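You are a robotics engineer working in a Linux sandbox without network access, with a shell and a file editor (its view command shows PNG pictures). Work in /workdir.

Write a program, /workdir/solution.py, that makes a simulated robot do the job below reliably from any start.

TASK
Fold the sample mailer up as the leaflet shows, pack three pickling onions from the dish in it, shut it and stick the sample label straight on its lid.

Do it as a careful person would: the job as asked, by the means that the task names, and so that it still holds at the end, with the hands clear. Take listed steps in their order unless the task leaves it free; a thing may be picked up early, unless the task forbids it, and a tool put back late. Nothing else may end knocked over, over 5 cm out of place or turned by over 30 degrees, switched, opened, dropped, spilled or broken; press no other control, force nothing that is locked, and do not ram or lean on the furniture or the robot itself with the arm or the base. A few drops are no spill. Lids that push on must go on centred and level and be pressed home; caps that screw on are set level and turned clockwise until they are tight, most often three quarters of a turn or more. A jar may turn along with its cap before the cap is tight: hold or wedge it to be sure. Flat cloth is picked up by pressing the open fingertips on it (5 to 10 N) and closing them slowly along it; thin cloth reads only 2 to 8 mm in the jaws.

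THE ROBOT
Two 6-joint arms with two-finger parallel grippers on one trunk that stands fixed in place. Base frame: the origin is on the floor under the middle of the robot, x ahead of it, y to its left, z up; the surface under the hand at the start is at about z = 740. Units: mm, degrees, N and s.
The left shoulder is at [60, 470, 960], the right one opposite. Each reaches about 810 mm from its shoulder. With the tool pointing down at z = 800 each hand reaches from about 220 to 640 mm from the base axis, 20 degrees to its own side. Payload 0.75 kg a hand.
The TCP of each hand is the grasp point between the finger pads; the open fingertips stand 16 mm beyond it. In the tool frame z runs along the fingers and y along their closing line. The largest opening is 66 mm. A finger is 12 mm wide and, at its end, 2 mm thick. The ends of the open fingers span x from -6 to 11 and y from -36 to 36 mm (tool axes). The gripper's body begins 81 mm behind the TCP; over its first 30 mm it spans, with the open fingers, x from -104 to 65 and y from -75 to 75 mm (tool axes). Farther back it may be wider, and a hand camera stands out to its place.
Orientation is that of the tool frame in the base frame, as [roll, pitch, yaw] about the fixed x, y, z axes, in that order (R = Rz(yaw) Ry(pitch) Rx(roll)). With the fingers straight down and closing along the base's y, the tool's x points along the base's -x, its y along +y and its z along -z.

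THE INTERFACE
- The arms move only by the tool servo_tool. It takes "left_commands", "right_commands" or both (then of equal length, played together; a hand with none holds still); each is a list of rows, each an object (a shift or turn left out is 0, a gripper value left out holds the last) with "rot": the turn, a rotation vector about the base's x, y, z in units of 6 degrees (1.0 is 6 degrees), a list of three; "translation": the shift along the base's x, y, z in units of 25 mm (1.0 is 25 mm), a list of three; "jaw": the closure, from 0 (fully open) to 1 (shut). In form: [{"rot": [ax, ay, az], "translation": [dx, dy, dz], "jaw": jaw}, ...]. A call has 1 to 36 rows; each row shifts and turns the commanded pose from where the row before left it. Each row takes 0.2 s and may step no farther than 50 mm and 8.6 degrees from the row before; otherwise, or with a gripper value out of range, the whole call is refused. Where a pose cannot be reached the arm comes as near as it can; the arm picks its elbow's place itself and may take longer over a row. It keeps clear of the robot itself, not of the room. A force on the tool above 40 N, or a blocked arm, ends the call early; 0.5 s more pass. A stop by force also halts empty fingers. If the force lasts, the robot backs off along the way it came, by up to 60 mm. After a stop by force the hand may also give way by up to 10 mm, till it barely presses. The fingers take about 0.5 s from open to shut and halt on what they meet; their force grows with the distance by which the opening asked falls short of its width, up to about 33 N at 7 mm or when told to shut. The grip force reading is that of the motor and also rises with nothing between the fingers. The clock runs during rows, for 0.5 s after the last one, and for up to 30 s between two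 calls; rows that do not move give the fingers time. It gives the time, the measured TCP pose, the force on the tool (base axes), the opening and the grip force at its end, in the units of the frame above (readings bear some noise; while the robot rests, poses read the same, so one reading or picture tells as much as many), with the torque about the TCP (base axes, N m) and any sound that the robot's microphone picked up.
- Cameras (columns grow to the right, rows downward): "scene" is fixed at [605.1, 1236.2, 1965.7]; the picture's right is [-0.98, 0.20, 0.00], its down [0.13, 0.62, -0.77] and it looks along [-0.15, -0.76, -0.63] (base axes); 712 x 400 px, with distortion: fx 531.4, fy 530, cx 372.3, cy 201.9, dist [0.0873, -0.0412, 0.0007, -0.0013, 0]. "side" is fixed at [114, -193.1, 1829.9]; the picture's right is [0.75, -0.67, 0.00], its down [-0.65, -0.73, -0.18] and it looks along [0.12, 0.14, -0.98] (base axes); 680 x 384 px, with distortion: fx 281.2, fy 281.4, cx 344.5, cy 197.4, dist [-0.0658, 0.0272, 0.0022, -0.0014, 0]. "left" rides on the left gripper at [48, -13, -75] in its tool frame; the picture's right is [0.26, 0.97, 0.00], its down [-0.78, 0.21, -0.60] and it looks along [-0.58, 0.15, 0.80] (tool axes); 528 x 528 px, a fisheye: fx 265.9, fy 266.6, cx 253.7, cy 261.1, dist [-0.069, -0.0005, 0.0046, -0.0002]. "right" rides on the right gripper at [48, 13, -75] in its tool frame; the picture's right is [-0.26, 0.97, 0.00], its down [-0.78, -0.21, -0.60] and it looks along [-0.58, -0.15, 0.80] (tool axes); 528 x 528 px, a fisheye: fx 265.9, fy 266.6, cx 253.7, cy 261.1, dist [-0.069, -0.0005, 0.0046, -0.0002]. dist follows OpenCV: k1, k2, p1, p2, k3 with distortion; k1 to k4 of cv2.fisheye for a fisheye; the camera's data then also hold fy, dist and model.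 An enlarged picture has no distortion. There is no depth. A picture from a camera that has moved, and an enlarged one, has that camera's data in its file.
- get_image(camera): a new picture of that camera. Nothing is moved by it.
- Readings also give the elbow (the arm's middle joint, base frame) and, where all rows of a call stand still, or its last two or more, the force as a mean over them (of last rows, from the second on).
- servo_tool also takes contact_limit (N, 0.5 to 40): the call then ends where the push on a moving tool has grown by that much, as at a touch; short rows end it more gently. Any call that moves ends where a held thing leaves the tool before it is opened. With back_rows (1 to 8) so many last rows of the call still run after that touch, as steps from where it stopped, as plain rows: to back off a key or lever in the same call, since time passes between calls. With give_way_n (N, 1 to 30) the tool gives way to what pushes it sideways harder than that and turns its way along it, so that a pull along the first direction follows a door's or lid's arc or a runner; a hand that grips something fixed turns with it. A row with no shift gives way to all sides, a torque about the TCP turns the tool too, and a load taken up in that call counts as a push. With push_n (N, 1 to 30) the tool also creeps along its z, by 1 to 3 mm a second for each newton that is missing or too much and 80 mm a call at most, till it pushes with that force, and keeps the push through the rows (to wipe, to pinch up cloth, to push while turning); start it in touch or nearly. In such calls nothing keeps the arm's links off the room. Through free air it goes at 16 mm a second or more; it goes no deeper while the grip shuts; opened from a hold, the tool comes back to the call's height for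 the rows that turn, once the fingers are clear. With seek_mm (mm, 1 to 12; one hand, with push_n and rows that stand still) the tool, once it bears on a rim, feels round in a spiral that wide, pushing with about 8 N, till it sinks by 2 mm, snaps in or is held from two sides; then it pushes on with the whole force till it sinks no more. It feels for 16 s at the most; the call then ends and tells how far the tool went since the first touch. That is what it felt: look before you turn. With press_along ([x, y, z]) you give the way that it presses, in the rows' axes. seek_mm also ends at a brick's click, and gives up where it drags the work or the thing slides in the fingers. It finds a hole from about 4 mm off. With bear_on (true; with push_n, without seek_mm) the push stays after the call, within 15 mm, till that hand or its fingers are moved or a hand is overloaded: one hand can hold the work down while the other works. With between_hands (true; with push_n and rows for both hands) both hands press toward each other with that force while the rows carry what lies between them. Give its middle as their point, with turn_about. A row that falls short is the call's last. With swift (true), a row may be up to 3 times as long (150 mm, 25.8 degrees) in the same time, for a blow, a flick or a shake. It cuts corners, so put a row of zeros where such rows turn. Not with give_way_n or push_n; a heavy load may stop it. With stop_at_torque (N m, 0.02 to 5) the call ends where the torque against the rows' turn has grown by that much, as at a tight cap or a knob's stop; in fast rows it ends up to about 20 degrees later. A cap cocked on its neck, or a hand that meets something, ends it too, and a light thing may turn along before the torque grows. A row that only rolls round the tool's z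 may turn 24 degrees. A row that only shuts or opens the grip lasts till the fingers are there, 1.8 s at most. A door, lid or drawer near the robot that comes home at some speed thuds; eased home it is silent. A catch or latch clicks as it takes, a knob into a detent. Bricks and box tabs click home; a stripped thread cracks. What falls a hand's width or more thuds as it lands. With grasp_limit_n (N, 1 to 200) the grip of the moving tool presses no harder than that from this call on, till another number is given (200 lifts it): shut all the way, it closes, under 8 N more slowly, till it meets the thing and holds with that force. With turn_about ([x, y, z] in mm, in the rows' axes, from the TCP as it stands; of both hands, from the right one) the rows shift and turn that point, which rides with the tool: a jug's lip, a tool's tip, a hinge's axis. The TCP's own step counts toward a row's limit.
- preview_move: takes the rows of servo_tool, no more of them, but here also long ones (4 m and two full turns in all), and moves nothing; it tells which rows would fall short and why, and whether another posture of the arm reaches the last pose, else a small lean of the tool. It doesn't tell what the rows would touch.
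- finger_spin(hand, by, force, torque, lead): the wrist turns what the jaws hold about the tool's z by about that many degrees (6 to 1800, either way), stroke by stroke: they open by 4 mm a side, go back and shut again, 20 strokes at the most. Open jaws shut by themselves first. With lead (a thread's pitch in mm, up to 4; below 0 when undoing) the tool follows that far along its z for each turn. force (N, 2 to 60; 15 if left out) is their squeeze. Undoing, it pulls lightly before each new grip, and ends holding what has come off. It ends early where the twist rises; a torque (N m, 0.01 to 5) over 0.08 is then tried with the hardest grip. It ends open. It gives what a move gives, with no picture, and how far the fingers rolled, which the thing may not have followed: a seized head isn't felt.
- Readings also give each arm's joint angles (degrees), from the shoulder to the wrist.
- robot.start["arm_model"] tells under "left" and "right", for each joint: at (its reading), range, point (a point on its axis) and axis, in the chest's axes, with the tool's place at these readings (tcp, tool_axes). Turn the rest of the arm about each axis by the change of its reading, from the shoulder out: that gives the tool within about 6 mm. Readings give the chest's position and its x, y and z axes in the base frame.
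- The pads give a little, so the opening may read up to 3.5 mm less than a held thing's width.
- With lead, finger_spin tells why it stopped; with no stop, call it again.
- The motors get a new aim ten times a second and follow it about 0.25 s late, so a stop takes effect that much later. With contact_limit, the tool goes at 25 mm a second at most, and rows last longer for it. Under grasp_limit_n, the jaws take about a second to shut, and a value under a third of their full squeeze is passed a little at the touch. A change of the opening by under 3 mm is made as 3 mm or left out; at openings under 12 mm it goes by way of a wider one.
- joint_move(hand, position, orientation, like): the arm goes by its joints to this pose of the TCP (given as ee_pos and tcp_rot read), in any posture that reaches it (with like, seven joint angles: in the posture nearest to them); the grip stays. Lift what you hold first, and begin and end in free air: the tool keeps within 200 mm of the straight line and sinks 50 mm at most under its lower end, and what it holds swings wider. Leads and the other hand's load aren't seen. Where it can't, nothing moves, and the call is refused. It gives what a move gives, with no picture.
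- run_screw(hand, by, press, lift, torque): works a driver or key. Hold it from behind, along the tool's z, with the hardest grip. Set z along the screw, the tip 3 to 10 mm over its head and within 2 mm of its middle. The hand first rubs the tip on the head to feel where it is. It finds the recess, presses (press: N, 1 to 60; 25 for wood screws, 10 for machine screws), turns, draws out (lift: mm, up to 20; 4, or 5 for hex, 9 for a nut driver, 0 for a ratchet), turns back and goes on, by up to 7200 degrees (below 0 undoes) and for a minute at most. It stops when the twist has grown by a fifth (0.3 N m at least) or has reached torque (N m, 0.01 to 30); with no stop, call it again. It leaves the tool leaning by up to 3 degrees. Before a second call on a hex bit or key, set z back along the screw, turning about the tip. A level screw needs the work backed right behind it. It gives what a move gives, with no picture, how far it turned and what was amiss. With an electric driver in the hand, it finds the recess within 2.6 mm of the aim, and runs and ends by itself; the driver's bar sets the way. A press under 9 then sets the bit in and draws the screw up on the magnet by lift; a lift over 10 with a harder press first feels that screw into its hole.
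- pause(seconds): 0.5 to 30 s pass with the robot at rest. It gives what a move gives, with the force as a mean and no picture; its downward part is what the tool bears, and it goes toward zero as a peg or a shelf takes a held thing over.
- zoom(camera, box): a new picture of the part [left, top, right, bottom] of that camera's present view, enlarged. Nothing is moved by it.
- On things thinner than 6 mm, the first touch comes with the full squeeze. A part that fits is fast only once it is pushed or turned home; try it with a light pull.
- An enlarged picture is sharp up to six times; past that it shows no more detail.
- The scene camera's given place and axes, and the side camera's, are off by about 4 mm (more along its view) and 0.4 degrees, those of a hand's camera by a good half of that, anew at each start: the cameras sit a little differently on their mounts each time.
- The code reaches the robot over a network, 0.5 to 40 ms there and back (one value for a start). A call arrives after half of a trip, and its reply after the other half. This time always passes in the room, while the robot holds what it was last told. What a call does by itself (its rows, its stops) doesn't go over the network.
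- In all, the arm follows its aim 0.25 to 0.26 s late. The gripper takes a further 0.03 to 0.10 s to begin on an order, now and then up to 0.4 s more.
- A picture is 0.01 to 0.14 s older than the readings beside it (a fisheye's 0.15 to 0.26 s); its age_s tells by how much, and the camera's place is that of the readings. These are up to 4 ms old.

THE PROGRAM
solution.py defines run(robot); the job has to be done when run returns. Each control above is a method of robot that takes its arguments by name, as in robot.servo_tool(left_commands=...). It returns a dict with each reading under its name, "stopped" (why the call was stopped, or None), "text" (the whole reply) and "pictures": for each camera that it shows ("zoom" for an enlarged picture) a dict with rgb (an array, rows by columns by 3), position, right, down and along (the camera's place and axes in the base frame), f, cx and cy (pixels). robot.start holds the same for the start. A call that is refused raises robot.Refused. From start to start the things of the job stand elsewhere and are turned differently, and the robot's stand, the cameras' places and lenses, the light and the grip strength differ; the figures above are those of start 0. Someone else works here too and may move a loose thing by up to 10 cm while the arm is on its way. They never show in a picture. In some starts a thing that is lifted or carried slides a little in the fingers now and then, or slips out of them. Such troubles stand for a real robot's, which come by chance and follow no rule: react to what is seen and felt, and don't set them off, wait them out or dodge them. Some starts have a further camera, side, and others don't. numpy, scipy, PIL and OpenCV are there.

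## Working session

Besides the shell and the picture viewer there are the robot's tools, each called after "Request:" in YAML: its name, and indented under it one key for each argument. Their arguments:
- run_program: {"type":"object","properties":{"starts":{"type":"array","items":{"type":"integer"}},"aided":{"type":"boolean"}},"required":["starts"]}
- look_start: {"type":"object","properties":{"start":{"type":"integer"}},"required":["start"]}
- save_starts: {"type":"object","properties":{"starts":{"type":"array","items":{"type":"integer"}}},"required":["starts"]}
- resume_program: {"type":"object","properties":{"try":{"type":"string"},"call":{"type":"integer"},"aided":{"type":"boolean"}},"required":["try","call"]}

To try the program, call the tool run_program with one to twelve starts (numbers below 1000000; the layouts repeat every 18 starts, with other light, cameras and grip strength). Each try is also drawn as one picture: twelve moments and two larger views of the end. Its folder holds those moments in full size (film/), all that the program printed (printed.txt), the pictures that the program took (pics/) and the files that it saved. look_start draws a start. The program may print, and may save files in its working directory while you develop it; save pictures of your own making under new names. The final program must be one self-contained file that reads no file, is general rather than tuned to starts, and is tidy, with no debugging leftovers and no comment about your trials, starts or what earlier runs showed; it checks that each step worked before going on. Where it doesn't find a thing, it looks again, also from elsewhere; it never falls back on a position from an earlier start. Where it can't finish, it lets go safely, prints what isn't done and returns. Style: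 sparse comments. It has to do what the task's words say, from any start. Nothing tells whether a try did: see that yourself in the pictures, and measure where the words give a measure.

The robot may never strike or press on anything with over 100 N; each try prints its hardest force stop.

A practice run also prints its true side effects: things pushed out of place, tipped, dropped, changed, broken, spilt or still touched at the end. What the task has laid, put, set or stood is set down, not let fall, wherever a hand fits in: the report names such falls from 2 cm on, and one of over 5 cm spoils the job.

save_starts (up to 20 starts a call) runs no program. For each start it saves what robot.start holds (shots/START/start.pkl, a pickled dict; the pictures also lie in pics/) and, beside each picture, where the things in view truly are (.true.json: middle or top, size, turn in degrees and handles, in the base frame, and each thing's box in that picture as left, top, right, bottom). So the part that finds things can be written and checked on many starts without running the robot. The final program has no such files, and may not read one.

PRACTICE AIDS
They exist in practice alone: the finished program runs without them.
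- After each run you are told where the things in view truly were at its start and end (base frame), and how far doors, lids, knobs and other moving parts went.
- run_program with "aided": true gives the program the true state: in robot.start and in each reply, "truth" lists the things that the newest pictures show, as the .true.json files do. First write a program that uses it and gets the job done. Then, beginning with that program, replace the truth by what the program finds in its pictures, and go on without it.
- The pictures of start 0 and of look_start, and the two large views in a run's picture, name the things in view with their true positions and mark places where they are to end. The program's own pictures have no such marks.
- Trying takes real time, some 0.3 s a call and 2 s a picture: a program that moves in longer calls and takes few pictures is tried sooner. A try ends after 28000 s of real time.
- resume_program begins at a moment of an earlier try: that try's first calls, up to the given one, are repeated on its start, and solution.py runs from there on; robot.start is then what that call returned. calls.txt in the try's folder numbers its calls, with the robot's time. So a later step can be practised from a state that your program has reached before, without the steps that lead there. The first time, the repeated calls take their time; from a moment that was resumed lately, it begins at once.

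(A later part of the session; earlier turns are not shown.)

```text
truly, parts that move: sample mailer right back ear turns from 90 (shut) to 0 (open) degrees: 0 at the start, -46.7 to 157.4 on the way, 89.5 at the end; sample mailer back wall turns from 90 (shut) to 0 (open) degrees: -0 at the start, -0 to 103.4 on the way, 91.2 at the end; sample mailer right outer wall turns from 90 (shut) to 0 (open) degrees: -0 at the start, -0.2 to 90.5 on the way, 89.6 at the end; sample mailer right lid wing turns from 90 (shut) to 0 (open) degrees: 0 at the start, -3.4 to 172 on the way, 102.5 at the end; sample mailer lid turns from 90 (shut) to 0 (open) degrees: -0 at the start, -1.5 to 79.3 on the way, 37.5 at the end; sample mailer right wall top turns from 90 (shut) to 0 (open) degrees: 0 at the start, 0 to 99.4 on the way, 93.6 at the end; sample mailer left lid wing turns from 90 (shut) to 0 (open) degrees: 0 at the start, 0 to 172 on the way, 101.7 at the end; sample mailer right inner wall turns from 90 (shut) to 0 (open) degrees: 0 at the start, -0.1 to 105.6 on the way, 85.8 at the end
Not done: shutting the lid, sticking on the label (the mailer has been moved).

start 143: the program ran to its end; ended at 1409 s after 1119 calls; force stops 3, the hardest at 40 N; side effects: none; picture: runs/137_start143/film.png
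truly, at the start (base frame, mm): sample mailer middle [231.0, 23.0, 741.0], turned -91.0 degrees; pickling onion middle [349.0, 339.0, 765.0], turned 30.0 degrees; sample mailer inside top [235.0, 23.0, 743.0], turned -91.0 degrees; pickling onion middle [307.0, 403.0, 763.0], turned 30.0 degrees; pickling onion middle [383.0, 271.0, 764.0], turned 30.0 degrees; sample label middle [311.0, -379.0, 815.0], turned -124.0 degrees; dish middle [345.0, 337.0, 749.0], turned 30.0 degrees; sample mailer back wall middle [320.0, 21.0, 741.0], turned to -0.0 degrees (shut 90.0, open 0.0); sample mailer right back ear middle [315.0, -99.0, 741.0], turned to 0.0 degrees (shut 90.0, open 0.0); sample mailer right outer wall middle [228.0, -108.0, 741.0], turned to -0.0 degrees (shut 90.0, open 0.0); sample mailer lid middle [407.0, 19.0, 741.0], turned to -0.0 degrees (shut 90.0, open 0.0); sample mailer right wall top middle [227.0, -144.0, 741.0], turned to 0.0 degrees (shut 90.0, open 0.0); sample mailer right lid wing middle [405.0, -92.0, 741.0], turned to 0.0 degrees (shut 90.0, open 0.0); sample mailer front wall middle [142.0, 25.0, 741.0], turned to -0.0 degrees (shut 90.0, open 0.0); sample mailer right front ear middle [140.0, -95.0, 741.0], turned to -0.0 degrees (shut 90.0, open 0.0); sample mailer right inner wall middle [226.0, -179.0, 741.0], turned to 0.0 degrees (shut 90.0, open 0.0)
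truly, at the end (base frame, mm): sample mailer middle [458.0, -29.0, 741.0], turned -101.0 degrees; pickling onion middle [436.0, 40.0, 762.0], turned -2.0 degrees; pickling onion middle [423.0, -79.0, 759.0], turned -115.0 degrees; pickling onion middle [424.0, -28.0, 760.0], turned 135.0 degrees; sample label middle [311.0, -379.0, 815.0], turned -124.0 degrees; sample mailer right lid wing middle [445.0, -110.0, 832.0], turned to 102.5 degrees (shut 90.0, open 0.0); sample mailer right wall top middle [440.0, -122.0, 807.0], turned to 88.3 degrees (shut 90.0, open 0.0); sample mailer left lid wing middle [476.0, 52.0, 832.0], turned to 99.5 degrees (shut 90.0, open 0.0); sample mailer left wall top middle [476.0, 65.0, 806.0], turned to 92.4 degrees (shut 90.0, open 0.0); sample mailer right outer wall middle [439.0, -126.0, 774.0], turned to 89.6 degrees (shut 90.0, open 0.0); sample mailer right inner wall middle [440.0, -119.0, 775.0], turned to 91.1 degrees (shut 90.0, open 0.0); sample mailer left outer wall middle [477.0, 68.0, 774.0], turned to 89.6 degrees (shut 90.0, open 0.0); sample mailer left inner wall middle [476.0, 61.0, 774.0], turned to 87.0 degrees (shut 90.0, open 0.0); label feeder middle [343.0, -400.0, 777.0], turned -124.0 degrees; sample mailer tuck flap middle [417.0, -21.0, 876.0], turned to 76.0 degrees (shut 90.0, open 0.0); dish middle [345.0, 339.0, 749.0], turned 30.0 degrees
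truly, parts that move: sample mailer back wall turns from 90 (shut) to 0 (open) degrees: -0 at the start, -0 to 103.9 on the way, 89.9 at the end; sample mailer right back ear turns from 90 (shut) to 0 (open) degrees: 0 at the start, -44.4 to 159.3 on the way, 89.5 at the end; sample mailer right outer wall turns from 90 (shut) to 0 (open) degrees: -0 at the start, -1.5 to 90.5 on the way, 89.6 at the end; sample mailer lid turns from 90 (shut) to 0 (open) degrees: -0 at the start, -4.9 to 86.5 on the way, 41.4 at the end; sample mailer right wall top turns from 90 (shut) to 0 (open) degrees: 0 at the start, 0 to 99.4 on the way, 88.3 at the end; sample mailer right lid wing turns from 90 (shut) to 0 (open) degrees: 0 at the start, -6.6 to 172 on the way, 102.5 at the end; sample mailer front wall turns from 90 (shut) to 0 (open) degrees: -0 at the start, -0 to 153.3 on the way, 90.5 at the end; sample mailer right front ear turns from 90 (shut) to 0 (open) degrees: -0 at the start, -46.1 to 162 on the way, 89.5 at the end
Not done: shutting the lid, sticking on the label (the mailer has been moved).

start 144: the program ran to its end; ended at 1275 s after 1002 calls; force stops 1, the hardest at 40 N; side effects: none; picture: runs/137_start144/film.png
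truly, at the start (base frame, mm): sample mailer middle [288.0, 24.0, 741.0], turned -59.0 degrees; pickling onion middle [442.0, 295.0, 763.0], turned -97.0 degrees; sample mailer inside top [292.0, 27.0, 743.0], turned -59.0 degrees; pickling onion middle [291.0, 313.0, 764.0], turned -97.0 degrees; pickling onion middle [366.0, 299.0, 765.0], turned -97.0 degrees; sample label middle [315.0, -438.0, 815.0], turned -63.0 degrees; sample mailer right front ear middle [275.0, -124.0, 741.0], turned to -0.0 degrees (shut 90.0, open 0.0); sample mailer front wall middle [212.0, -21.0, 741.0], turned to 0.0 degrees (shut 90.0, open 0.0); sample mailer right outer wall middle [356.0, -88.0, 741.0], turned to -0.0 degrees (shut 90.0, open 0.0); sample mailer right wall top middle [374.0, -119.0, 741.0], turned to 0.0 degrees (shut 90.0, open 0.0); sample mailer right inner wall middle [392.0, -149.0, 741.0], turned to 0.0 degrees (shut 90.0, open 0.0); sample mailer right back ear middle [425.0, -33.0, 741.0], turned to 0.0 degrees (shut 90.0, open 0.0); sample mailer back wall middle [365.0, 70.0, 741.0], turned to -0.0 degrees (shut 90.0, open 0.0); sample mailer left front ear middle [151.0, 82.0, 741.0], turned to -0.0 degrees (shut 90.0, open 0.0); sample mailer left outer wall middle [221.0, 137.0, 741.0], turned to -0.0 degrees (shut 90.0, open 0.0); dish middle [366.0, 304.0, 749.0], turned -97.0 degrees
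truly, at the end (base frame, mm): sample mailer middle [388.0, -28.0, 741.0], turned -84.0 degrees; pickling onion middle [402.0, 31.0, 762.0], turned -172.0 degrees; sample mailer inside top [392.0, -27.0, 743.0], turned -84.0 degrees; pickling onion middle [415.0, -78.0, 764.0], turned -175.0 degrees; pickling onion middle [377.0, -27.0, 763.0], turned -174.0 degrees; sample label middle [385.0, -47.0, 806.0], turned -83.0 degrees; sample mailer left wall top middle [378.0, 67.0, 806.0], turned to 92.6 degrees (shut 90.0, open 0.0); sample mailer right wall top middle [399.0, -122.0, 806.0], turned to 93.6 degrees (shut 90.0, open 0.0); sample mailer left outer wall middle [377.0, 70.0, 774.0], turned to 89.6 degrees (shut 90.0, open 0.0); sample mailer left inner wall middle [378.0, 63.0, 774.0], turned to 86.8 degrees (shut 90.0, open 0.0); sample mailer left lid wing middle [380.0, 55.0, 781.0], turned to 100.3 degrees (shut 90.0, open 0.0); sample mailer right outer wall middle [399.0, -126.0, 774.0], turned to 89.6 degrees (shut 90.0, open 0.0); sample mailer right front ear middle [367.0, -126.0, 773.0], turned to 89.5 degrees (shut 90.0, open 0.0); sample mailer right inner wall middle [398.0, -119.0, 774.0], turned to 85.7 degrees (shut 90.0, open 0.0); sample mailer right lid wing middle [398.0, -109.0, 781.0], turned to 103.0 degrees (shut 90.0, open 0.0); dish middle [366.0, 304.0, 749.0], turned -97.0 degrees
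truly, parts that move: sample mailer right front ear turns from 90 (shut) to 0 (open) degrees: -0 at the start, -49 to 161.5 on the way, 89.5 at the end; sample mailer front wall turns from 90 (shut) to 0 (open) degrees: 0 at the start, 0 to 154.2 on the way, 89.2 at the end; sample mailer right outer wall turns from 90 (shut) to 0 (open) degrees: -0 at the start, -0.6 to 90.4 on the way, 89.6 at the end; sample mailer right wall top turns from 90 (shut) to 0 (open) degrees: 0 at the start, 0 to 99.7 on the way, 93.6 at the end; sample mailer right inner wall turns from 90 (shut) to 0 (open) degrees: 0 at the start, -0.1 to 105.8 on the way, 85.7 at the end; sample mailer right back ear turns from 90 (shut) to 0 (open) degrees: 0 at the start, -62.6 to 160.2 on the way, 89.5 at the end; sample mailer back wall turns from 90 (shut) to 0 (open) degrees: -0 at the start, -0 to 104 on the way, 91.2 at the end; sample mailer left front ear turns from 90 (shut) to 0 (open) degrees: -0 at the start, -55.4 to 164.5 on the way, 89.5 at the end

start 145: the program ran to its end; ended at 1371 s after 1110 calls; force stops 1, the hardest at 40 N; side effects: none; picture: runs/137_start145/film.png
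truly, at the start (base frame, mm): sample mailer middle [336.0, -58.0, 741.0], turned -59.0 degrees; pickling onion middle [351.0, 286.0, 763.0], turned 78.0 degrees; sample mailer inside top [339.0, -56.0, 743.0], turned -59.0 degrees; pickling onion middle [499.0, 254.0, 764.0], turned 78.0 degrees; pickling onion middle [426.0, 275.0, 765.0], turned 78.0 degrees; sample label middle [302.0, -378.0, 815.0], turned -74.0 degrees; sample mailer front wall middle [259.0, -103.0, 741.0], turned to 0.0 degrees (shut 90.0, open 0.0); dish middle [425.0, 270.0, 749.0], turned 78.0 degrees; sample mailer right outer wall middle [403.0, -171.0, 741.0], turned to -0.0 degrees (shut 90.0, open 0.0); sample mailer right front ear middle [322.0, -206.0, 741.0], turned to -0.0 degrees (shut 90.0, open 0.0); sample mailer left lid wing middle [431.0, 128.0, 741.0], turned to 0.0 degrees (shut 90.0, open 0.0); sample mailer left back ear middle [350.0, 90.0, 741.0], turned to 0.0 degrees (shut 90.0, open 0.0); sample mailer back wall middle [412.0, -13.0, 741.0], turned to -0.0 degrees (shut 90.0, open 0.0); sample mailer right wall top middle [421.0, -202.0, 741.0], turned to 0.0 degrees (shut 90.0, open 0.0); sample mailer right back ear middle [472.0, -117.0, 741.0], turned to 0.0 degrees (shut 90.0, open 0.0); sample mailer left inner wall middle [233.0, 116.0, 741.0], turned to 0.0 degrees (shut 90.0, open 0.0)
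truly, at the end (base frame, mm): sample mailer middle [383.0, -31.0, 741.0], turned -82.0 degrees; pickling onion middle [397.0, 26.0, 763.0], turned 8.0 degrees; sample mailer inside top [387.0, -31.0, 743.0], turned -82.0 degrees; pickling onion middle [416.0, -81.0, 764.0], turned 9.0 degrees; pickling onion middle [368.0, -31.0, 762.0], turned 9.0 degrees; sample label middle [381.0, -49.0, 806.0], turned -83.0 degrees; sample mailer left wall top middle [370.0, 63.0, 806.0], turned to 92.5 degrees (shut 90.0, open 0.0); sample mailer right wall top middle [396.0, -125.0, 806.0], turned to 93.9 degrees (shut 90.0, open 0.0); label feeder middle [338.0, -367.0, 777.0], turned -74.0 degrees; sample mailer left outer wall middle [370.0, 67.0, 774.0], turned to 89.6 degrees (shut 90.0, open 0.0); sample mailer left inner wall middle [371.0, 59.0, 774.0], turned to 86.8 degrees (shut 90.0, open 0.0); sample mailer left lid wing middle [373.0, 50.0, 781.0], turned to 102.4 degrees (shut 90.0, open 0.0); sample mailer right outer wall middle [397.0, -129.0, 774.0], turned to 89.6 degrees (shut 90.0, open 0.0); sample mailer right inner wall middle [396.0, -122.0, 774.0], turned to 85.5 degrees (shut 90.0, open 0.0); dish middle [429.0, 282.0, 749.0], turned 78.0 degrees; sample mailer right lid wing middle [396.0, -112.0, 781.0], turned to 103.0 degrees (shut 90.0, open 0.0)
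truly, parts that move: sample mailer front wall turns from 90 (shut) to 0 (open) degrees: 0 at the start, 0 to 154.5 on the way, 89.2 at the end; sample mailer right outer wall turns from 90 (shut) to 0 (open) degrees: -0 at the start, -0.2 to 90.4 on the way, 89.6 at the end; sample mailer right front ear turns from 90 (shut) to 0 (open) degrees: -0 at the start, -50.4 to 160.8 on the way, 89.5 at the end; sample mailer left lid wing turns from 90 (shut) to 0 (open) degrees: 0 at the start, 0 to 172 on the way, 102.4 at the end; sample mailer left back ear turns from 90 (shut) to 0 (open) degrees: 0 at the start, -60.5 to 162.5 on the way, 89.5 at the end; sample mailer back wall turns from 90 (shut) to 0 (open) degrees: -0 at the start, -0 to 103.7 on the way, 91.2 at the end; sample mailer right wall top turns from 90 (shut) to 0 (open) degrees: 0 at the start, 0 to 99.8 on the way, 93.9 at the end; sample mailer right back ear turns from 90 (shut) to 0 (open) degrees: 0 at the start, -60.5 to 162.5 on the way, 89.5 at the end

start 146: the program ran to its end; ended at 1355 s after 1068 calls; force stops 0; side effects: none; picture: runs/137_start146/film.png
truly, at the start (base frame, mm): sample mailer middle [288.0, 27.0, 741.0], turned -80.0 degrees; pickling onion middle [399.0, 262.0, 763.0], turned -157.0 degrees; sample mailer inside top [292.0, 28.0, 743.0], turned -80.0 degrees; pickling onion middle [341.0, 402.0, 764.0], turned -157.0 degrees; pickling onion middle [365.0, 330.0, 765.0], turned -157.0 degrees; sample label middle [335.0, -395.0, 815.0], turned -107.0 degrees; dish middle [370.0, 332.0, 749.0], turned -157.0 degrees; sample mailer right outer wall middle [310.0, -102.0, 741.0], turned to -0.0 degrees (shut 90.0, open 0.0);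 sample mailer front wall middle [200.0, 11.0, 741.0], turned to 0.0 degrees (shut 90.0, open 0.0); sample mailer right front ear middle [222.0, -107.0, 741.0], turned to -0.0 degrees (shut 90.0, open 0.0); sample mailer right wall top middle [317.0, -137.0, 741.0], turned to 0.0 degrees (shut 90.0, open 0.0); sample mailer back wall middle [375.0, 42.0, 741.0], turned to -0.0 degrees (shut 90.0, open 0.0); sample mailer right back ear middle [395.0, -76.0, 741.0], turned to 0.0 degrees (shut 90.0, open 0.0); sample mailer right inner wall middle [323.0, -172.0, 741.0], turned to 0.0 degrees (shut 90.0, open 0.0); sample mailer left outer wall middle [265.0, 156.0, 741.0], turned to -0.0 degrees (shut 90.0, open 0.0); sample mailer right lid wing middle [481.0, -52.0, 741.0], turned to 0.0 degrees (shut 90.0, open 0.0)
truly, at the end (base frame, mm): sample mailer middle [387.0, -27.0, 741.0], turned -85.0 degrees; pickling onion middle [405.0, 31.0, 762.0], turned 5.0 degrees; sample mailer inside top [391.0, -27.0, 743.0], turned -85.0 degrees; pickling onion middle [422.0, -80.0, 764.0], turned 7.0 degrees; pickling onion middle [374.0, -28.0, 763.0], turned 4.0 degrees; sample label middle [379.0, -46.0, 806.0], turned -85.0 degrees; sample mailer left wall top middle [379.0, 68.0, 806.0], turned to 90.7 degrees (shut 90.0, open 0.0); sample mailer right wall top middle [394.0, -122.0, 807.0], turned to 87.4 degrees (shut 90.0, open 0.0); sample mailer left outer wall middle [379.0, 71.0, 774.0], turned to 89.6 degrees (shut 90.0, open 0.0); sample mailer left inner wall middle [379.0, 64.0, 774.0], turned to 88.7 degrees (shut 90.0, open 0.0); sample mailer right outer wall middle [395.0, -126.0, 774.0], turned to 89.6 degrees (shut 90.0, open 0.0); sample mailer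 left lid wing middle [381.0, 55.0, 781.0], turned to 100.6 degrees (shut 90.0, open 0.0); sample mailer right inner wall middle [394.0, -118.0, 775.0], turned to 92.0 degrees (shut 90.0, open 0.0); sample mailer right lid wing middle [394.0, -109.0, 781.0], turned to 103.0 degrees (shut 90.0, open 0.0); label feeder middle [371.0, -406.0, 777.0], turned -107.0 degrees; dish middle [381.0, 336.0, 749.0], turned -152.0 degrees
truly, parts that move: sample mailer right outer wall turns from 90 (shut) to 0 (open) degrees: -0 at the start, -0.5 to 90.5 on the way, 89.6 at the end; sample mailer front wall turns from 90 (shut) to 0 (open) degrees: 0 at the start, 0 to 154.3 on the way, 89.2 at the end; sample mailer right front ear turns from 90 (shut) to 0 (open) degrees: -0 at the start, -48.7 to 163.4 on the way, 89.5 at the end; sample mailer right wall top turns from 90 (shut) to 0 (open) degrees: 0 at the start, 0 to 99.5 on the way, 87.4 at the end; sample mailer back wall turns from 90 (shut) to 0 (open) degrees: -0 at the start, -0 to 104.3 on the way, 91.2 at the end; sample mailer right back ear turns from 90 (shut) to 0 (open) degrees: 0 at the start, -67.9 to 162.9 on the way, 89.5 at the end; sample mailer right inner wall turns from 90 (shut) to 0 (open) degrees: 0 at the start, -0.1 to 106.3 on the way, 92 at the end; sample mailer left outer wall turns from 90 (shut) to 0 (open) degrees: -0 at the start, -0.1 to 90.4 on the way, 89.6 at the end

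start 147: the program ran to its end; ended at 1407 s after 1102 calls; force stops 0; side effects: none; picture: runs/137_start147/film.png
truly, at the start (base frame, mm): sample mailer middle [292.0, -5.0, 741.0], turned -128.0 degrees; pickling onion middle [365.0, 387.0, 763.0], turned 42.0 degrees; sample mailer inside top [295.0, -7.0, 743.0], turned -128.0 degrees; pickling onion middle [420.0, 334.0, 765.0], turned 42.0 degrees; pickling onion middle [467.0, 274.0, 764.0], turned 42.0 degrees; sample label middle [290.0, -420.0, 815.0], turned -82.0 degrees; sample mailer back wall middle [363.0, -59.0, 741.0], turned to -0.0 degrees (shut 90.0, open 0.0); sample mailer lid middle [432.0, -113.0, 741.0], turned to -0.0 degrees (shut 90.0, open 0.0); sample mailer right back ear middle [288.0, -153.0, 741.0], turned to 0.0 degrees (shut 90.0, open 0.0); dish middle [416.0, 330.0, 749.0], turned 42.0 degrees; sample mailer left back ear middle [435.0, 36.0, 741.0], turned to 0.0 degrees (shut 90.0, open 0.0); sample mailer right outer wall middle [212.0, -108.0, 741.0], turned to -0.0 degrees (shut 90.0, open 0.0); sample mailer right lid wing middle [364.0, -201.0, 741.0], turned to 0.0 degrees (shut 90.0, open 0.0); sample mailer left outer wall middle [373.0, 99.0, 741.0], turned to -0.0 degrees (shut 90.0, open 0.0); sample mailer left lid wing middle [500.0, -26.0, 741.0], turned to 0.0 degrees (shut 90.0, open 0.0); sample mailer front wall middle [222.0, 50.0, 741.0], turned to 0.0 degrees (shut 90.0, open 0.0)
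truly, at the end (base frame, mm): sample mailer middle [385.0, -28.0, 741.0], turned -83.0 degrees; pickling onion middle [397.0, 30.0, 763.0], turned -177.0 degrees; sample mailer inside top [389.0, -28.0, 743.0], turned -83.0 degrees; pickling onion middle [407.0, -82.0, 764.0], turned -173.0 degrees; sample label middle [379.0, -49.0, 806.0], turned -83.0 degrees; sample mailer left wall top middle [374.0, 66.0, 806.0], turned to 92.6 degrees (shut 90.0, open 0.0); sample mailer right wall top middle [397.0, -123.0, 806.0], turned to 92.4 degrees (shut 90.0, open 0.0); sample mailer left outer wall middle [374.0, 69.0, 774.0], turned to 89.6 degrees (shut 90.0, open 0.0); sample mailer right outer wall middle [397.0, -126.0, 774.0], turned to 89.6 degrees (shut 90.0, open 0.0); sample mailer left inner wall middle [375.0, 62.0, 774.0], turned to 86.8 degrees (shut 90.0, open 0.0); sample mailer left lid wing middle [377.0, 54.0, 781.0], turned to 99.7 degrees (shut 90.0, open 0.0); sample mailer right front ear middle [365.0, -127.0, 773.0], turned to 89.5 degrees (shut 90.0, open 0.0); sample mailer right inner wall middle [396.0, -119.0, 774.0], turned to 87.0 degrees (shut 90.0, open 0.0); sample mailer right lid wing middle [396.0, -110.0, 781.0], turned to 101.4 degrees (shut 90.0, open 0.0); dish middle [416.0, 330.0, 749.0], turned 42.0 degrees; label feeder middle [327.0, -414.0, 777.0], turned -82.0 degrees
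truly, parts that move: sample mailer back wall turns from 90 (shut) to 0 (open) degrees: -0 at the start, -0 to 103.8 on the way, 91.2 at the end; sample mailer lid turns from 90 (shut) to 0 (open) degrees: -0 at the start, -13 to 91.5 on the way, 91.2 at the end; sample mailer right back ear turns from 90 (shut) to 0 (open) degrees: 0 at the start, -64.5 to 162.6 on the way, 89.5 at the end; sample mailer left back ear turns from 90 (shut) to 0 (open) degrees: 0 at the start, -64.5 to 165.4 on the way, 89.5 at the end; sample mailer right outer wall turns from 90 (shut) to 0 (open) degrees: -0 at the start, -1.1 to 90.5 on the way, 89.6 at the end; sample mailer right lid wing turns from 90 (shut) to 0 (open) degrees: 0 at the start, -8.3 to 172 on the way, 101.4 at the end; sample mailer left outer wall turns from 90 (shut) to 0 (open) degrees: -0 at the start, -0.1 to 90.4 on the way, 89.6 at the end; sample mailer left lid wing turns from 90 (shut) to 0 (open) degrees: 0 at the start, -0.1 to 172 on the way, 99.7 at the end

start 149: the program ran to its end; ended at 1389 s after 1141 calls; force stops 3, the hardest at 42 N; side effects: none; picture: runs/137_start149/film.png
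truly, at the start (base frame, mm): sample mailer middle [247.0, 21.0, 741.0], turned -97.0 degrees; pickling onion middle [288.0, 322.0, 764.0], turned -112.0 degrees; sample mailer inside top [251.0, 21.0, 743.0], turned -97.0 degrees; pickling onion middle [428.0, 264.0, 763.0], turned -112.0 degrees; pickling onion middle [356.0, 289.0, 765.0], turned -112.0 degrees; sample label middle [278.0, -434.0, 815.0], turned -52.0 degrees; sample mailer back wall middle [336.0, 10.0, 741.0], turned to -0.0 degrees (shut 90.0, open 0.0); sample mailer right back ear middle [319.0, -109.0, 741.0], turned to 0.0 degrees (shut 90.0, open 0.0); dish middle [358.0, 293.0, 749.0], turned -112.0 degrees; sample mailer right outer wall middle [230.0, -108.0, 741.0], turned to -0.0 degrees (shut 90.0, open 0.0); sample mailer left inner wall middle [273.0, 222.0, 741.0], turned to 0.0 degrees (shut 90.0, open 0.0); sample mailer left wall top middle [268.0, 187.0, 741.0], turned to 0.0 degrees (shut 90.0, open 0.0); sample mailer left back ear middle [349.0, 129.0, 741.0], turned to 0.0 degrees (shut 90.0, open 0.0); sample mailer right wall top middle [226.0, -144.0, 741.0], turned to 0.0 degrees (shut 90.0, open 0.0); sample mailer left outer wall middle [264.0, 151.0, 741.0], turned to -0.0 degrees (shut 90.0, open 0.0); sample mailer lid middle [422.0, -1.0, 741.0], turned to -0.0 degrees (shut 90.0, open 0.0)
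truly, at the end (base frame, mm): sample mailer middle [383.0, -35.0, 741.0], turned -84.0 degrees; pickling onion middle [398.0, 21.0, 762.0], turned -174.0 degrees; sample mailer inside top [387.0, -34.0, 743.0], turned -84.0 degrees; pickling onion middle [403.0, -92.0, 764.0], turned -171.0 degrees; pickling onion middle [367.0, -36.0, 763.0], turned -175.0 degrees; sample label middle [380.0, -53.0, 806.0], turned -85.0 degrees; sample mailer left wall top middle [373.0, 60.0, 806.0], turned to 92.5 degrees (shut 90.0, open 0.0); sample mailer right wall top middle [392.0, -129.0, 806.0], turned to 94.0 degrees (shut 90.0, open 0.0); sample mailer left outer wall middle [373.0, 63.0, 774.0], turned to 89.6 degrees (shut 90.0, open 0.0); sample mailer left inner wall middle [373.0, 56.0, 774.0], turned to 86.9 degrees (shut 90.0, open 0.0); sample mailer right outer wall middle [393.0, -133.0, 774.0], turned to 89.6 degrees (shut 90.0, open 0.0); sample mailer left lid wing middle [376.0, 47.0, 781.0], turned to 102.4 degrees (shut 90.0, open 0.0); sample mailer right inner wall middle [392.0, -126.0, 774.0], turned to 85.3 degrees (shut 90.0, open 0.0); sample mailer right lid wing middle [392.0, -118.0, 780.0], turned to 97.8 degrees (shut 90.0, open 0.0); dish middle [358.0, 293.0, 749.0], turned -112.0 degrees; label feeder middle [308.0, -411.0, 777.0], turned -52.0 degrees
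truly, parts that move: sample mailer back wall turns from 90 (shut) to 0 (open) degrees: -0 at the start, -0 to 103.5 on the way, 91.2 at the end; sample mailer right back ear turns from 90 (shut) to 0 (open) degrees: 0 at the start, -57 to 161.6 on the way, 89.5 at the end; sample mailer right outer wall turns from 90 (shut) to 0 (open) degrees: -0 at the start, -1.4 to 90.5 on the way, 89.6 at the end; sample mailer left inner wall turns from 90 (shut) to 0 (open) degrees: 0 at the start, 0 to 108.7 on the way, 86.9 at the end; sample mailer left wall top turns from 90 (shut) to 0 (open) degrees: 0 at the start, -0.7 to 97.9 on the way, 92.5 at the end; sample mailer left back ear turns from 90 (shut) to 0 (open) degrees: 0 at the start, -57 to 161.7 on the way, 89.5 at the end; sample mailer right wall top turns from 90 (shut) to 0 (open) degrees: 0 at the start, 0 to 98.6 on the way, 94 at the end; sample mailer left outer wall turns from 90 (shut) to 0 (open) degrees: -0 at the start, -0.1 to 90.6 on the way, 89.6 at the end

start 150: the program ran to its end; ended at 1361 s after 1106 calls; force stops 1, the hardest at 40 N; side effects: none; picture: runs/137_start150/film.png
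truly, at the start (base frame, mm): sample mailer middle [257.0, -26.0, 741.0], turned -119.0 degrees; pickling onion middle [319.0, 399.0, 763.0], turned -16.0 degrees; sample mailer inside top [261.0, -28.0, 743.0], turned -119.0 degrees; pickling onion middle [303.0, 324.0, 765.0], turned -16.0 degrees; pickling onion middle [277.0, 253.0, 764.0], turned -16.0 degrees; sample label middle [310.0, -417.0, 815.0], turned -89.0 degrees; sample mailer back wall middle [335.0, -70.0, 741.0], turned to -0.0 degrees (shut 90.0, open 0.0); dish middle [298.0, 326.0, 749.0], turned -16.0 degrees; sample mailer front wall middle [180.0, 17.0, 741.0], turned to 0.0 degrees (shut 90.0, open 0.0); sample mailer left outer wall middle [321.0, 88.0, 741.0], turned to -0.0 degrees (shut 90.0, open 0.0); sample mailer left back ear middle [392.0, 36.0, 741.0], turned to 0.0 degrees (shut 90.0, open 0.0); sample mailer right outer wall middle [194.0, -141.0, 741.0], turned to -0.0 degrees (shut 90.0, open 0.0); sample mailer right back ear middle [276.0, -174.0, 741.0], turned to 0.0 degrees (shut 90.0, open 0.0); sample mailer lid middle [412.0, -112.0, 741.0], turned to -0.0 degrees (shut 90.0, open 0.0); sample mailer left front ear middle [239.0, 121.0, 741.0], turned to -0.0 degrees (shut 90.0, open 0.0); sample mailer left wall top middle [338.0, 120.0, 741.0], turned to 0.0 degrees (shut 90.0, open 0.0)
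truly, at the end (base frame, mm): sample mailer middle [377.0, -39.0, 741.0], turned -83.0 degrees; pickling onion middle [387.0, 20.0, 763.0], turned -173.0 degrees; sample mailer inside top [381.0, -39.0, 743.0], turned -83.0 degrees; pickling onion middle [396.0, -92.0, 764.0], turned -173.0 degrees; pickling onion middle [362.0, -36.0, 762.0], turned -173.0 degrees; sample label middle [378.0, -58.0, 806.0], turned -84.0 degrees; sample mailer left wall top middle [365.0, 55.0, 806.0], turned to 92.3 degrees (shut 90.0, open 0.0); sample mailer right wall top middle [388.0, -134.0, 806.0], turned to 90.8 degrees (shut 90.0, open 0.0); sample mailer left outer wall middle [365.0, 58.0, 774.0], turned to 89.6 degrees (shut 90.0, open 0.0); sample mailer right outer wall middle [389.0, -137.0, 774.0], turned to 89.6 degrees (shut 90.0, open 0.0); sample mailer left inner wall middle [366.0, 51.0, 774.0], turned to 87.1 degrees (shut 90.0, open 0.0); sample mailer right front ear middle [357.0, -138.0, 773.0], turned to 89.5 degrees (shut 90.0, open 0.0); sample mailer left lid wing middle [368.0, 43.0, 781.0], turned to 99.6 degrees (shut 90.0, open 0.0); sample mailer right inner wall middle [388.0, -130.0, 774.0], turned to 88.6 degrees (shut 90.0, open 0.0); sample mailer left front ear middle [334.0, 51.0, 773.0], turned to 89.5 degrees (shut 90.0, open 0.0); sample mailer right lid wing middle [388.0, -120.0, 781.0], turned to 103.0 degrees (shut 90.0, open 0.0)
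truly, parts that move: sample mailer back wall turns from 90 (shut) to 0 (open) degrees: -0 at the start, -0 to 103.1 on the way, 91.2 at the end; sample mailer front wall turns from 90 (shut) to 0 (open) degrees: 0 at the start, 0 to 154.9 on the way, 89.2 at the end; sample mailer left outer wall turns from 90 (shut) to 0 (open) degrees: -0 at the start, -0.1 to 90.4 on the way, 89.6 at the end; sample mailer left back ear turns from 90 (shut) to 0 (open) degrees: 0 at the start, -48.8 to 161.5 on the way, 89.5 at the end; sample mailer right outer wall turns from 90 (shut) to 0 (open) degrees: -0 at the start, -0.8 to 90.5 on the way, 89.6 at the end; sample mailer right back ear turns from 90 (shut) to 0 (open) degrees: 0 at the start, -48.8 to 160.9 on the way, 89.5 at the end; sample mailer lid turns from 90 (shut) to 0 (open) degrees: -0 at the start, -7.2 to 91.5 on the way, 91.1 at the end; sample mailer left front ear turns from 90 (shut) to 0 (open) degrees: -0 at the start, -57.6 to 163.5 on the way, 89.5 at the end

start 152: the program ran to its end; ended at 1342 s after 1079 calls; force stops 1, the hardest at 40 N; side effects: none; picture: runs/137_start152/film.png
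truly, at the start (base frame, mm): sample mailer middle [237.0, 3.0, 741.0], turned -97.0 degrees; pickling onion middle [363.0, 276.0, 764.0], turned -81.0 degrees; sample mailer inside top [241.0, 2.0, 743.0], turned -97.0 degrees; pickling onion middle [512.0, 300.0, 763.0], turned -81.0 degrees; pickling onion middle [438.0, 283.0, 765.0], turned -81.0 degrees; sample label middle [301.0, -395.0, 815.0], turned -112.0 degrees; dish middle [437.0, 288.0, 749.0], turned -81.0 degrees; sample mailer back wall middle [326.0, -9.0, 741.0], turned to -0.0 degrees (shut 90.0, open 0.0); sample mailer right back ear middle [309.0, -128.0, 741.0], turned to 0.0 degrees (shut 90.0, open 0.0); sample mailer right outer wall middle [220.0, -127.0, 741.0], turned to -0.0 degrees (shut 90.0, open 0.0); sample mailer left inner wall middle [264.0, 203.0, 741.0], turned to 0.0 degrees (shut 90.0, open 0.0); sample mailer right wall top middle [216.0, -163.0, 741.0], turned to 0.0 degrees (shut 90.0, open 0.0); sample mailer left back ear middle [340.0, 110.0, 741.0], turned to 0.0 degrees (shut 90.0, open 0.0); sample mailer left wall top middle [259.0, 168.0, 741.0], turned to 0.0 degrees (shut 90.0, open 0.0); sample mailer right lid wing middle [398.0, -130.0, 741.0], turned to 0.0 degrees (shut 90.0, open 0.0); sample mailer lid middle [412.0, -20.0, 741.0], turned to -0.0 degrees (shut 90.0, open 0.0)
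truly, at the end (base frame, mm): sample mailer middle [380.0, -32.0, 741.0], turned -86.0 degrees; pickling onion middle [397.0, 20.0, 763.0], turned -173.0 degrees; sample mailer inside top [384.0, -32.0, 743.0], turned -86.0 degrees; pickling onion middle [399.0, -85.0, 764.0], turned -175.0 degrees; pickling onion middle [368.0, -35.0, 762.0], turned -176.0 degrees; sample label middle [377.0, -51.0, 806.0], turned -86.0 degrees; sample mailer left wall top middle [373.0, 63.0, 806.0], turned to 91.1 degrees (shut 90.0, open 0.0); sample mailer right wall top middle [387.0, -127.0, 806.0], turned to 93.6 degrees (shut 90.0, open 0.0); sample mailer left outer wall middle [373.0, 66.0, 774.0], turned to 89.6 degrees (shut 90.0, open 0.0); sample mailer left inner wall middle [374.0, 59.0, 774.0], turned to 88.2 degrees (shut 90.0, open 0.0); sample mailer right outer wall middle [388.0, -130.0, 774.0], turned to 89.6 degrees (shut 90.0, open 0.0); sample mailer left lid wing middle [375.0, 50.0, 781.0], turned to 102.4 degrees (shut 90.0, open 0.0); sample mailer right inner wall middle [387.0, -123.0, 774.0], turned to 85.7 degrees (shut 90.0, open 0.0); sample mailer right lid wing middle [388.0, -113.0, 781.0], turned to 103.0 degrees (shut 90.0, open 0.0); dish middle [440.0, 287.0, 749.0], turned -79.0 degrees; label feeder middle [336.0, -409.0, 777.0], turned -112.0 degrees
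truly, parts that move: sample mailer back wall turns from 90 (shut) to 0 (open) degrees: -0 at the start, -0 to 104.4 on the way, 91.2 at the end; sample mailer right back ear turns from 90 (shut) to 0 (open) degrees: 0 at the start, -40.9 to 162.7 on the way, 89.5 at the end; sample mailer right outer wall turns from 90 (shut) to 0 (open) degrees: -0 at the start, -0.9 to 90.5 on the way, 89.6 at the end; sample mailer left inner wall turns from 90 (shut) to 0 (open) degrees: 0 at the start, -0.1 to 108.7 on the way, 88.2 at the end; sample mailer right wall top turns from 90 (shut) to 0 (open) degrees: 0 at the start, 0 to 99.4 on the way, 93.6 at the end; sample mailer left back ear turns from 90 (shut) to 0 (open) degrees: 0 at the start, -40.9 to 162.3 on the way, 89.5 at the end; sample mailer left wall top turns from 90 (shut) to 0 (open) degrees: 0 at the start, -0.8 to 99.7 on the way, 91.1 at the end; sample mailer right lid wing turns from 90 (shut) to 0 (open) degrees: 0 at the start, -9.2 to 172 on the way, 103 at the end

start 153: the program ran to its end; ended at 1575 s after 1268 calls; force stops 3, the hardest at 40 N; side effects: none; picture: runs/137_start153/film.png
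truly, at the start (base frame, mm): sample mailer middle [274.0, -52.0, 741.0], turned -61.0 degrees; pickling onion middle [382.0, 271.0, 765.0], turned -108.0 degrees; sample mailer inside top [277.0, -50.0, 743.0], turned -61.0 degrees; pickling onion middle [312.0, 300.0, 764.0], turned -108.0 degrees; pickling onion middle [456.0, 251.0, 763.0], turned -108.0 degrees; sample label middle [395.0, -406.0, 815.0], turned -113.0 degrees; sample mailer right outer wall middle [337.0, -166.0, 741.0], turned to -0.0 degrees (shut 90.0, open 0.0); sample mailer right back ear middle [409.0, -114.0, 741.0], turned to 0.0 degrees (shut 90.0, open 0.0); sample mailer right wall top middle [355.0, -198.0, 741.0], turned to 0.0 degrees (shut 90.0, open 0.0); sample mailer back wall middle [352.0, -8.0, 741.0], turned to -0.0 degrees (shut 90.0, open 0.0); dish middle [384.0, 275.0, 749.0], turned -108.0 degrees; sample mailer left lid wing middle [374.0, 131.0, 741.0], turned to 0.0 degrees (shut 90.0, open 0.0); sample mailer right front ear middle [255.0, -199.0, 741.0], turned to -0.0 degrees (shut 90.0, open 0.0); sample mailer right inner wall middle [372.0, -228.0, 741.0], turned to 0.0 degrees (shut 90.0, open 0.0); sample mailer front wall middle [196.0, -95.0, 741.0], turned to 0.0 degrees (shut 90.0, open 0.0); sample mailer right lid wing middle [482.0, -63.0, 741.0], turned to 0.0 degrees (shut 90.0, open 0.0)
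truly, at the end (base frame, mm): sample mailer middle [448.0, -43.0, 741.0], turned -111.0 degrees; pickling onion middle [431.0, 6.0, 761.0], turned -10.0 degrees; sample mailer inside top [452.0, -45.0, 743.0], turned -111.0 degrees; pickling onion middle [394.0, -89.0, 758.0], turned -111.0 degrees; pickling onion middle [423.0, -42.0, 762.0], turned 135.0 degrees; sample label middle [395.0, -406.0, 815.0], turned -113.0 degrees; sample mailer right lid wing middle [419.0, -123.0, 832.0], turned to 96.0 degrees (shut 90.0, open 0.0); sample mailer right wall top middle [413.0, -132.0, 806.0], turned to 92.9 degrees (shut 90.0, open 0.0); sample mailer left lid wing middle [480.0, 32.0, 832.0], turned to 101.7 degrees (shut 90.0, open 0.0); sample mailer left wall top middle [482.0, 46.0, 807.0], turned to 89.2 degrees (shut 90.0, open 0.0); sample mailer right outer wall middle [412.0, -135.0, 774.0], turned to 89.6 degrees (shut 90.0, open 0.0); sample mailer right inner wall middle [415.0, -128.0, 774.0], turned to 86.5 degrees (shut 90.0, open 0.0); dish middle [384.0, 276.0, 749.0], turned -108.0 degrees; sample mailer left outer wall middle [484.0, 49.0, 774.0], turned to 89.6 degrees (shut 90.0, open 0.0); sample mailer right front ear middle [384.0, -120.0, 772.0], turned to 89.5 degrees (shut 90.0, open 0.0); sample mailer left inner wall middle [481.0, 42.0, 775.0], turned to 90.1 degrees (shut 90.0, open 0.0)
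truly, parts that move: sample mailer right outer wall turns from 90 (shut) to 0 (open) degrees: -0 at the start, -1.6 to 90.5 on the way, 89.6 at the end; sample mailer right back ear turns from 90 (shut) to 0 (open) degrees: 0 at the start, -55 to 162.2 on the way, 89.5 at the end; sample mailer right wall top turns from 90 (shut) to 0 (open) degrees: 0 at the start, 0 to 99.6 on the way, 92.9 at the end; sample mailer back wall turns from 90 (shut) to 0 (open) degrees: -0 at the start, -0 to 104 on the way, 89.8 at the end; sample mailer left lid wing turns from 90 (shut) to 0 (open) degrees: 0 at the start, 0 to 172 on the way, 101.7 at the end; sample mailer right front ear turns from 90 (shut) to 0 (open) degrees: -0 at the start, -51.9 to 160.8 on the way, 89.5 at the end; sample mailer right inner wall turns from 90 (shut) to 0 (open) degrees: 0 at the start, -0.1 to 104.7 on the way, 86.5 at the end; sample mailer front wall turns from 90 (shut) to 0 (open) degrees: 0 at the start, 0 to 155.2 on the way, 90.5 at the end
Not done: shutting the lid, sticking on the label (the mailer has been moved).
```

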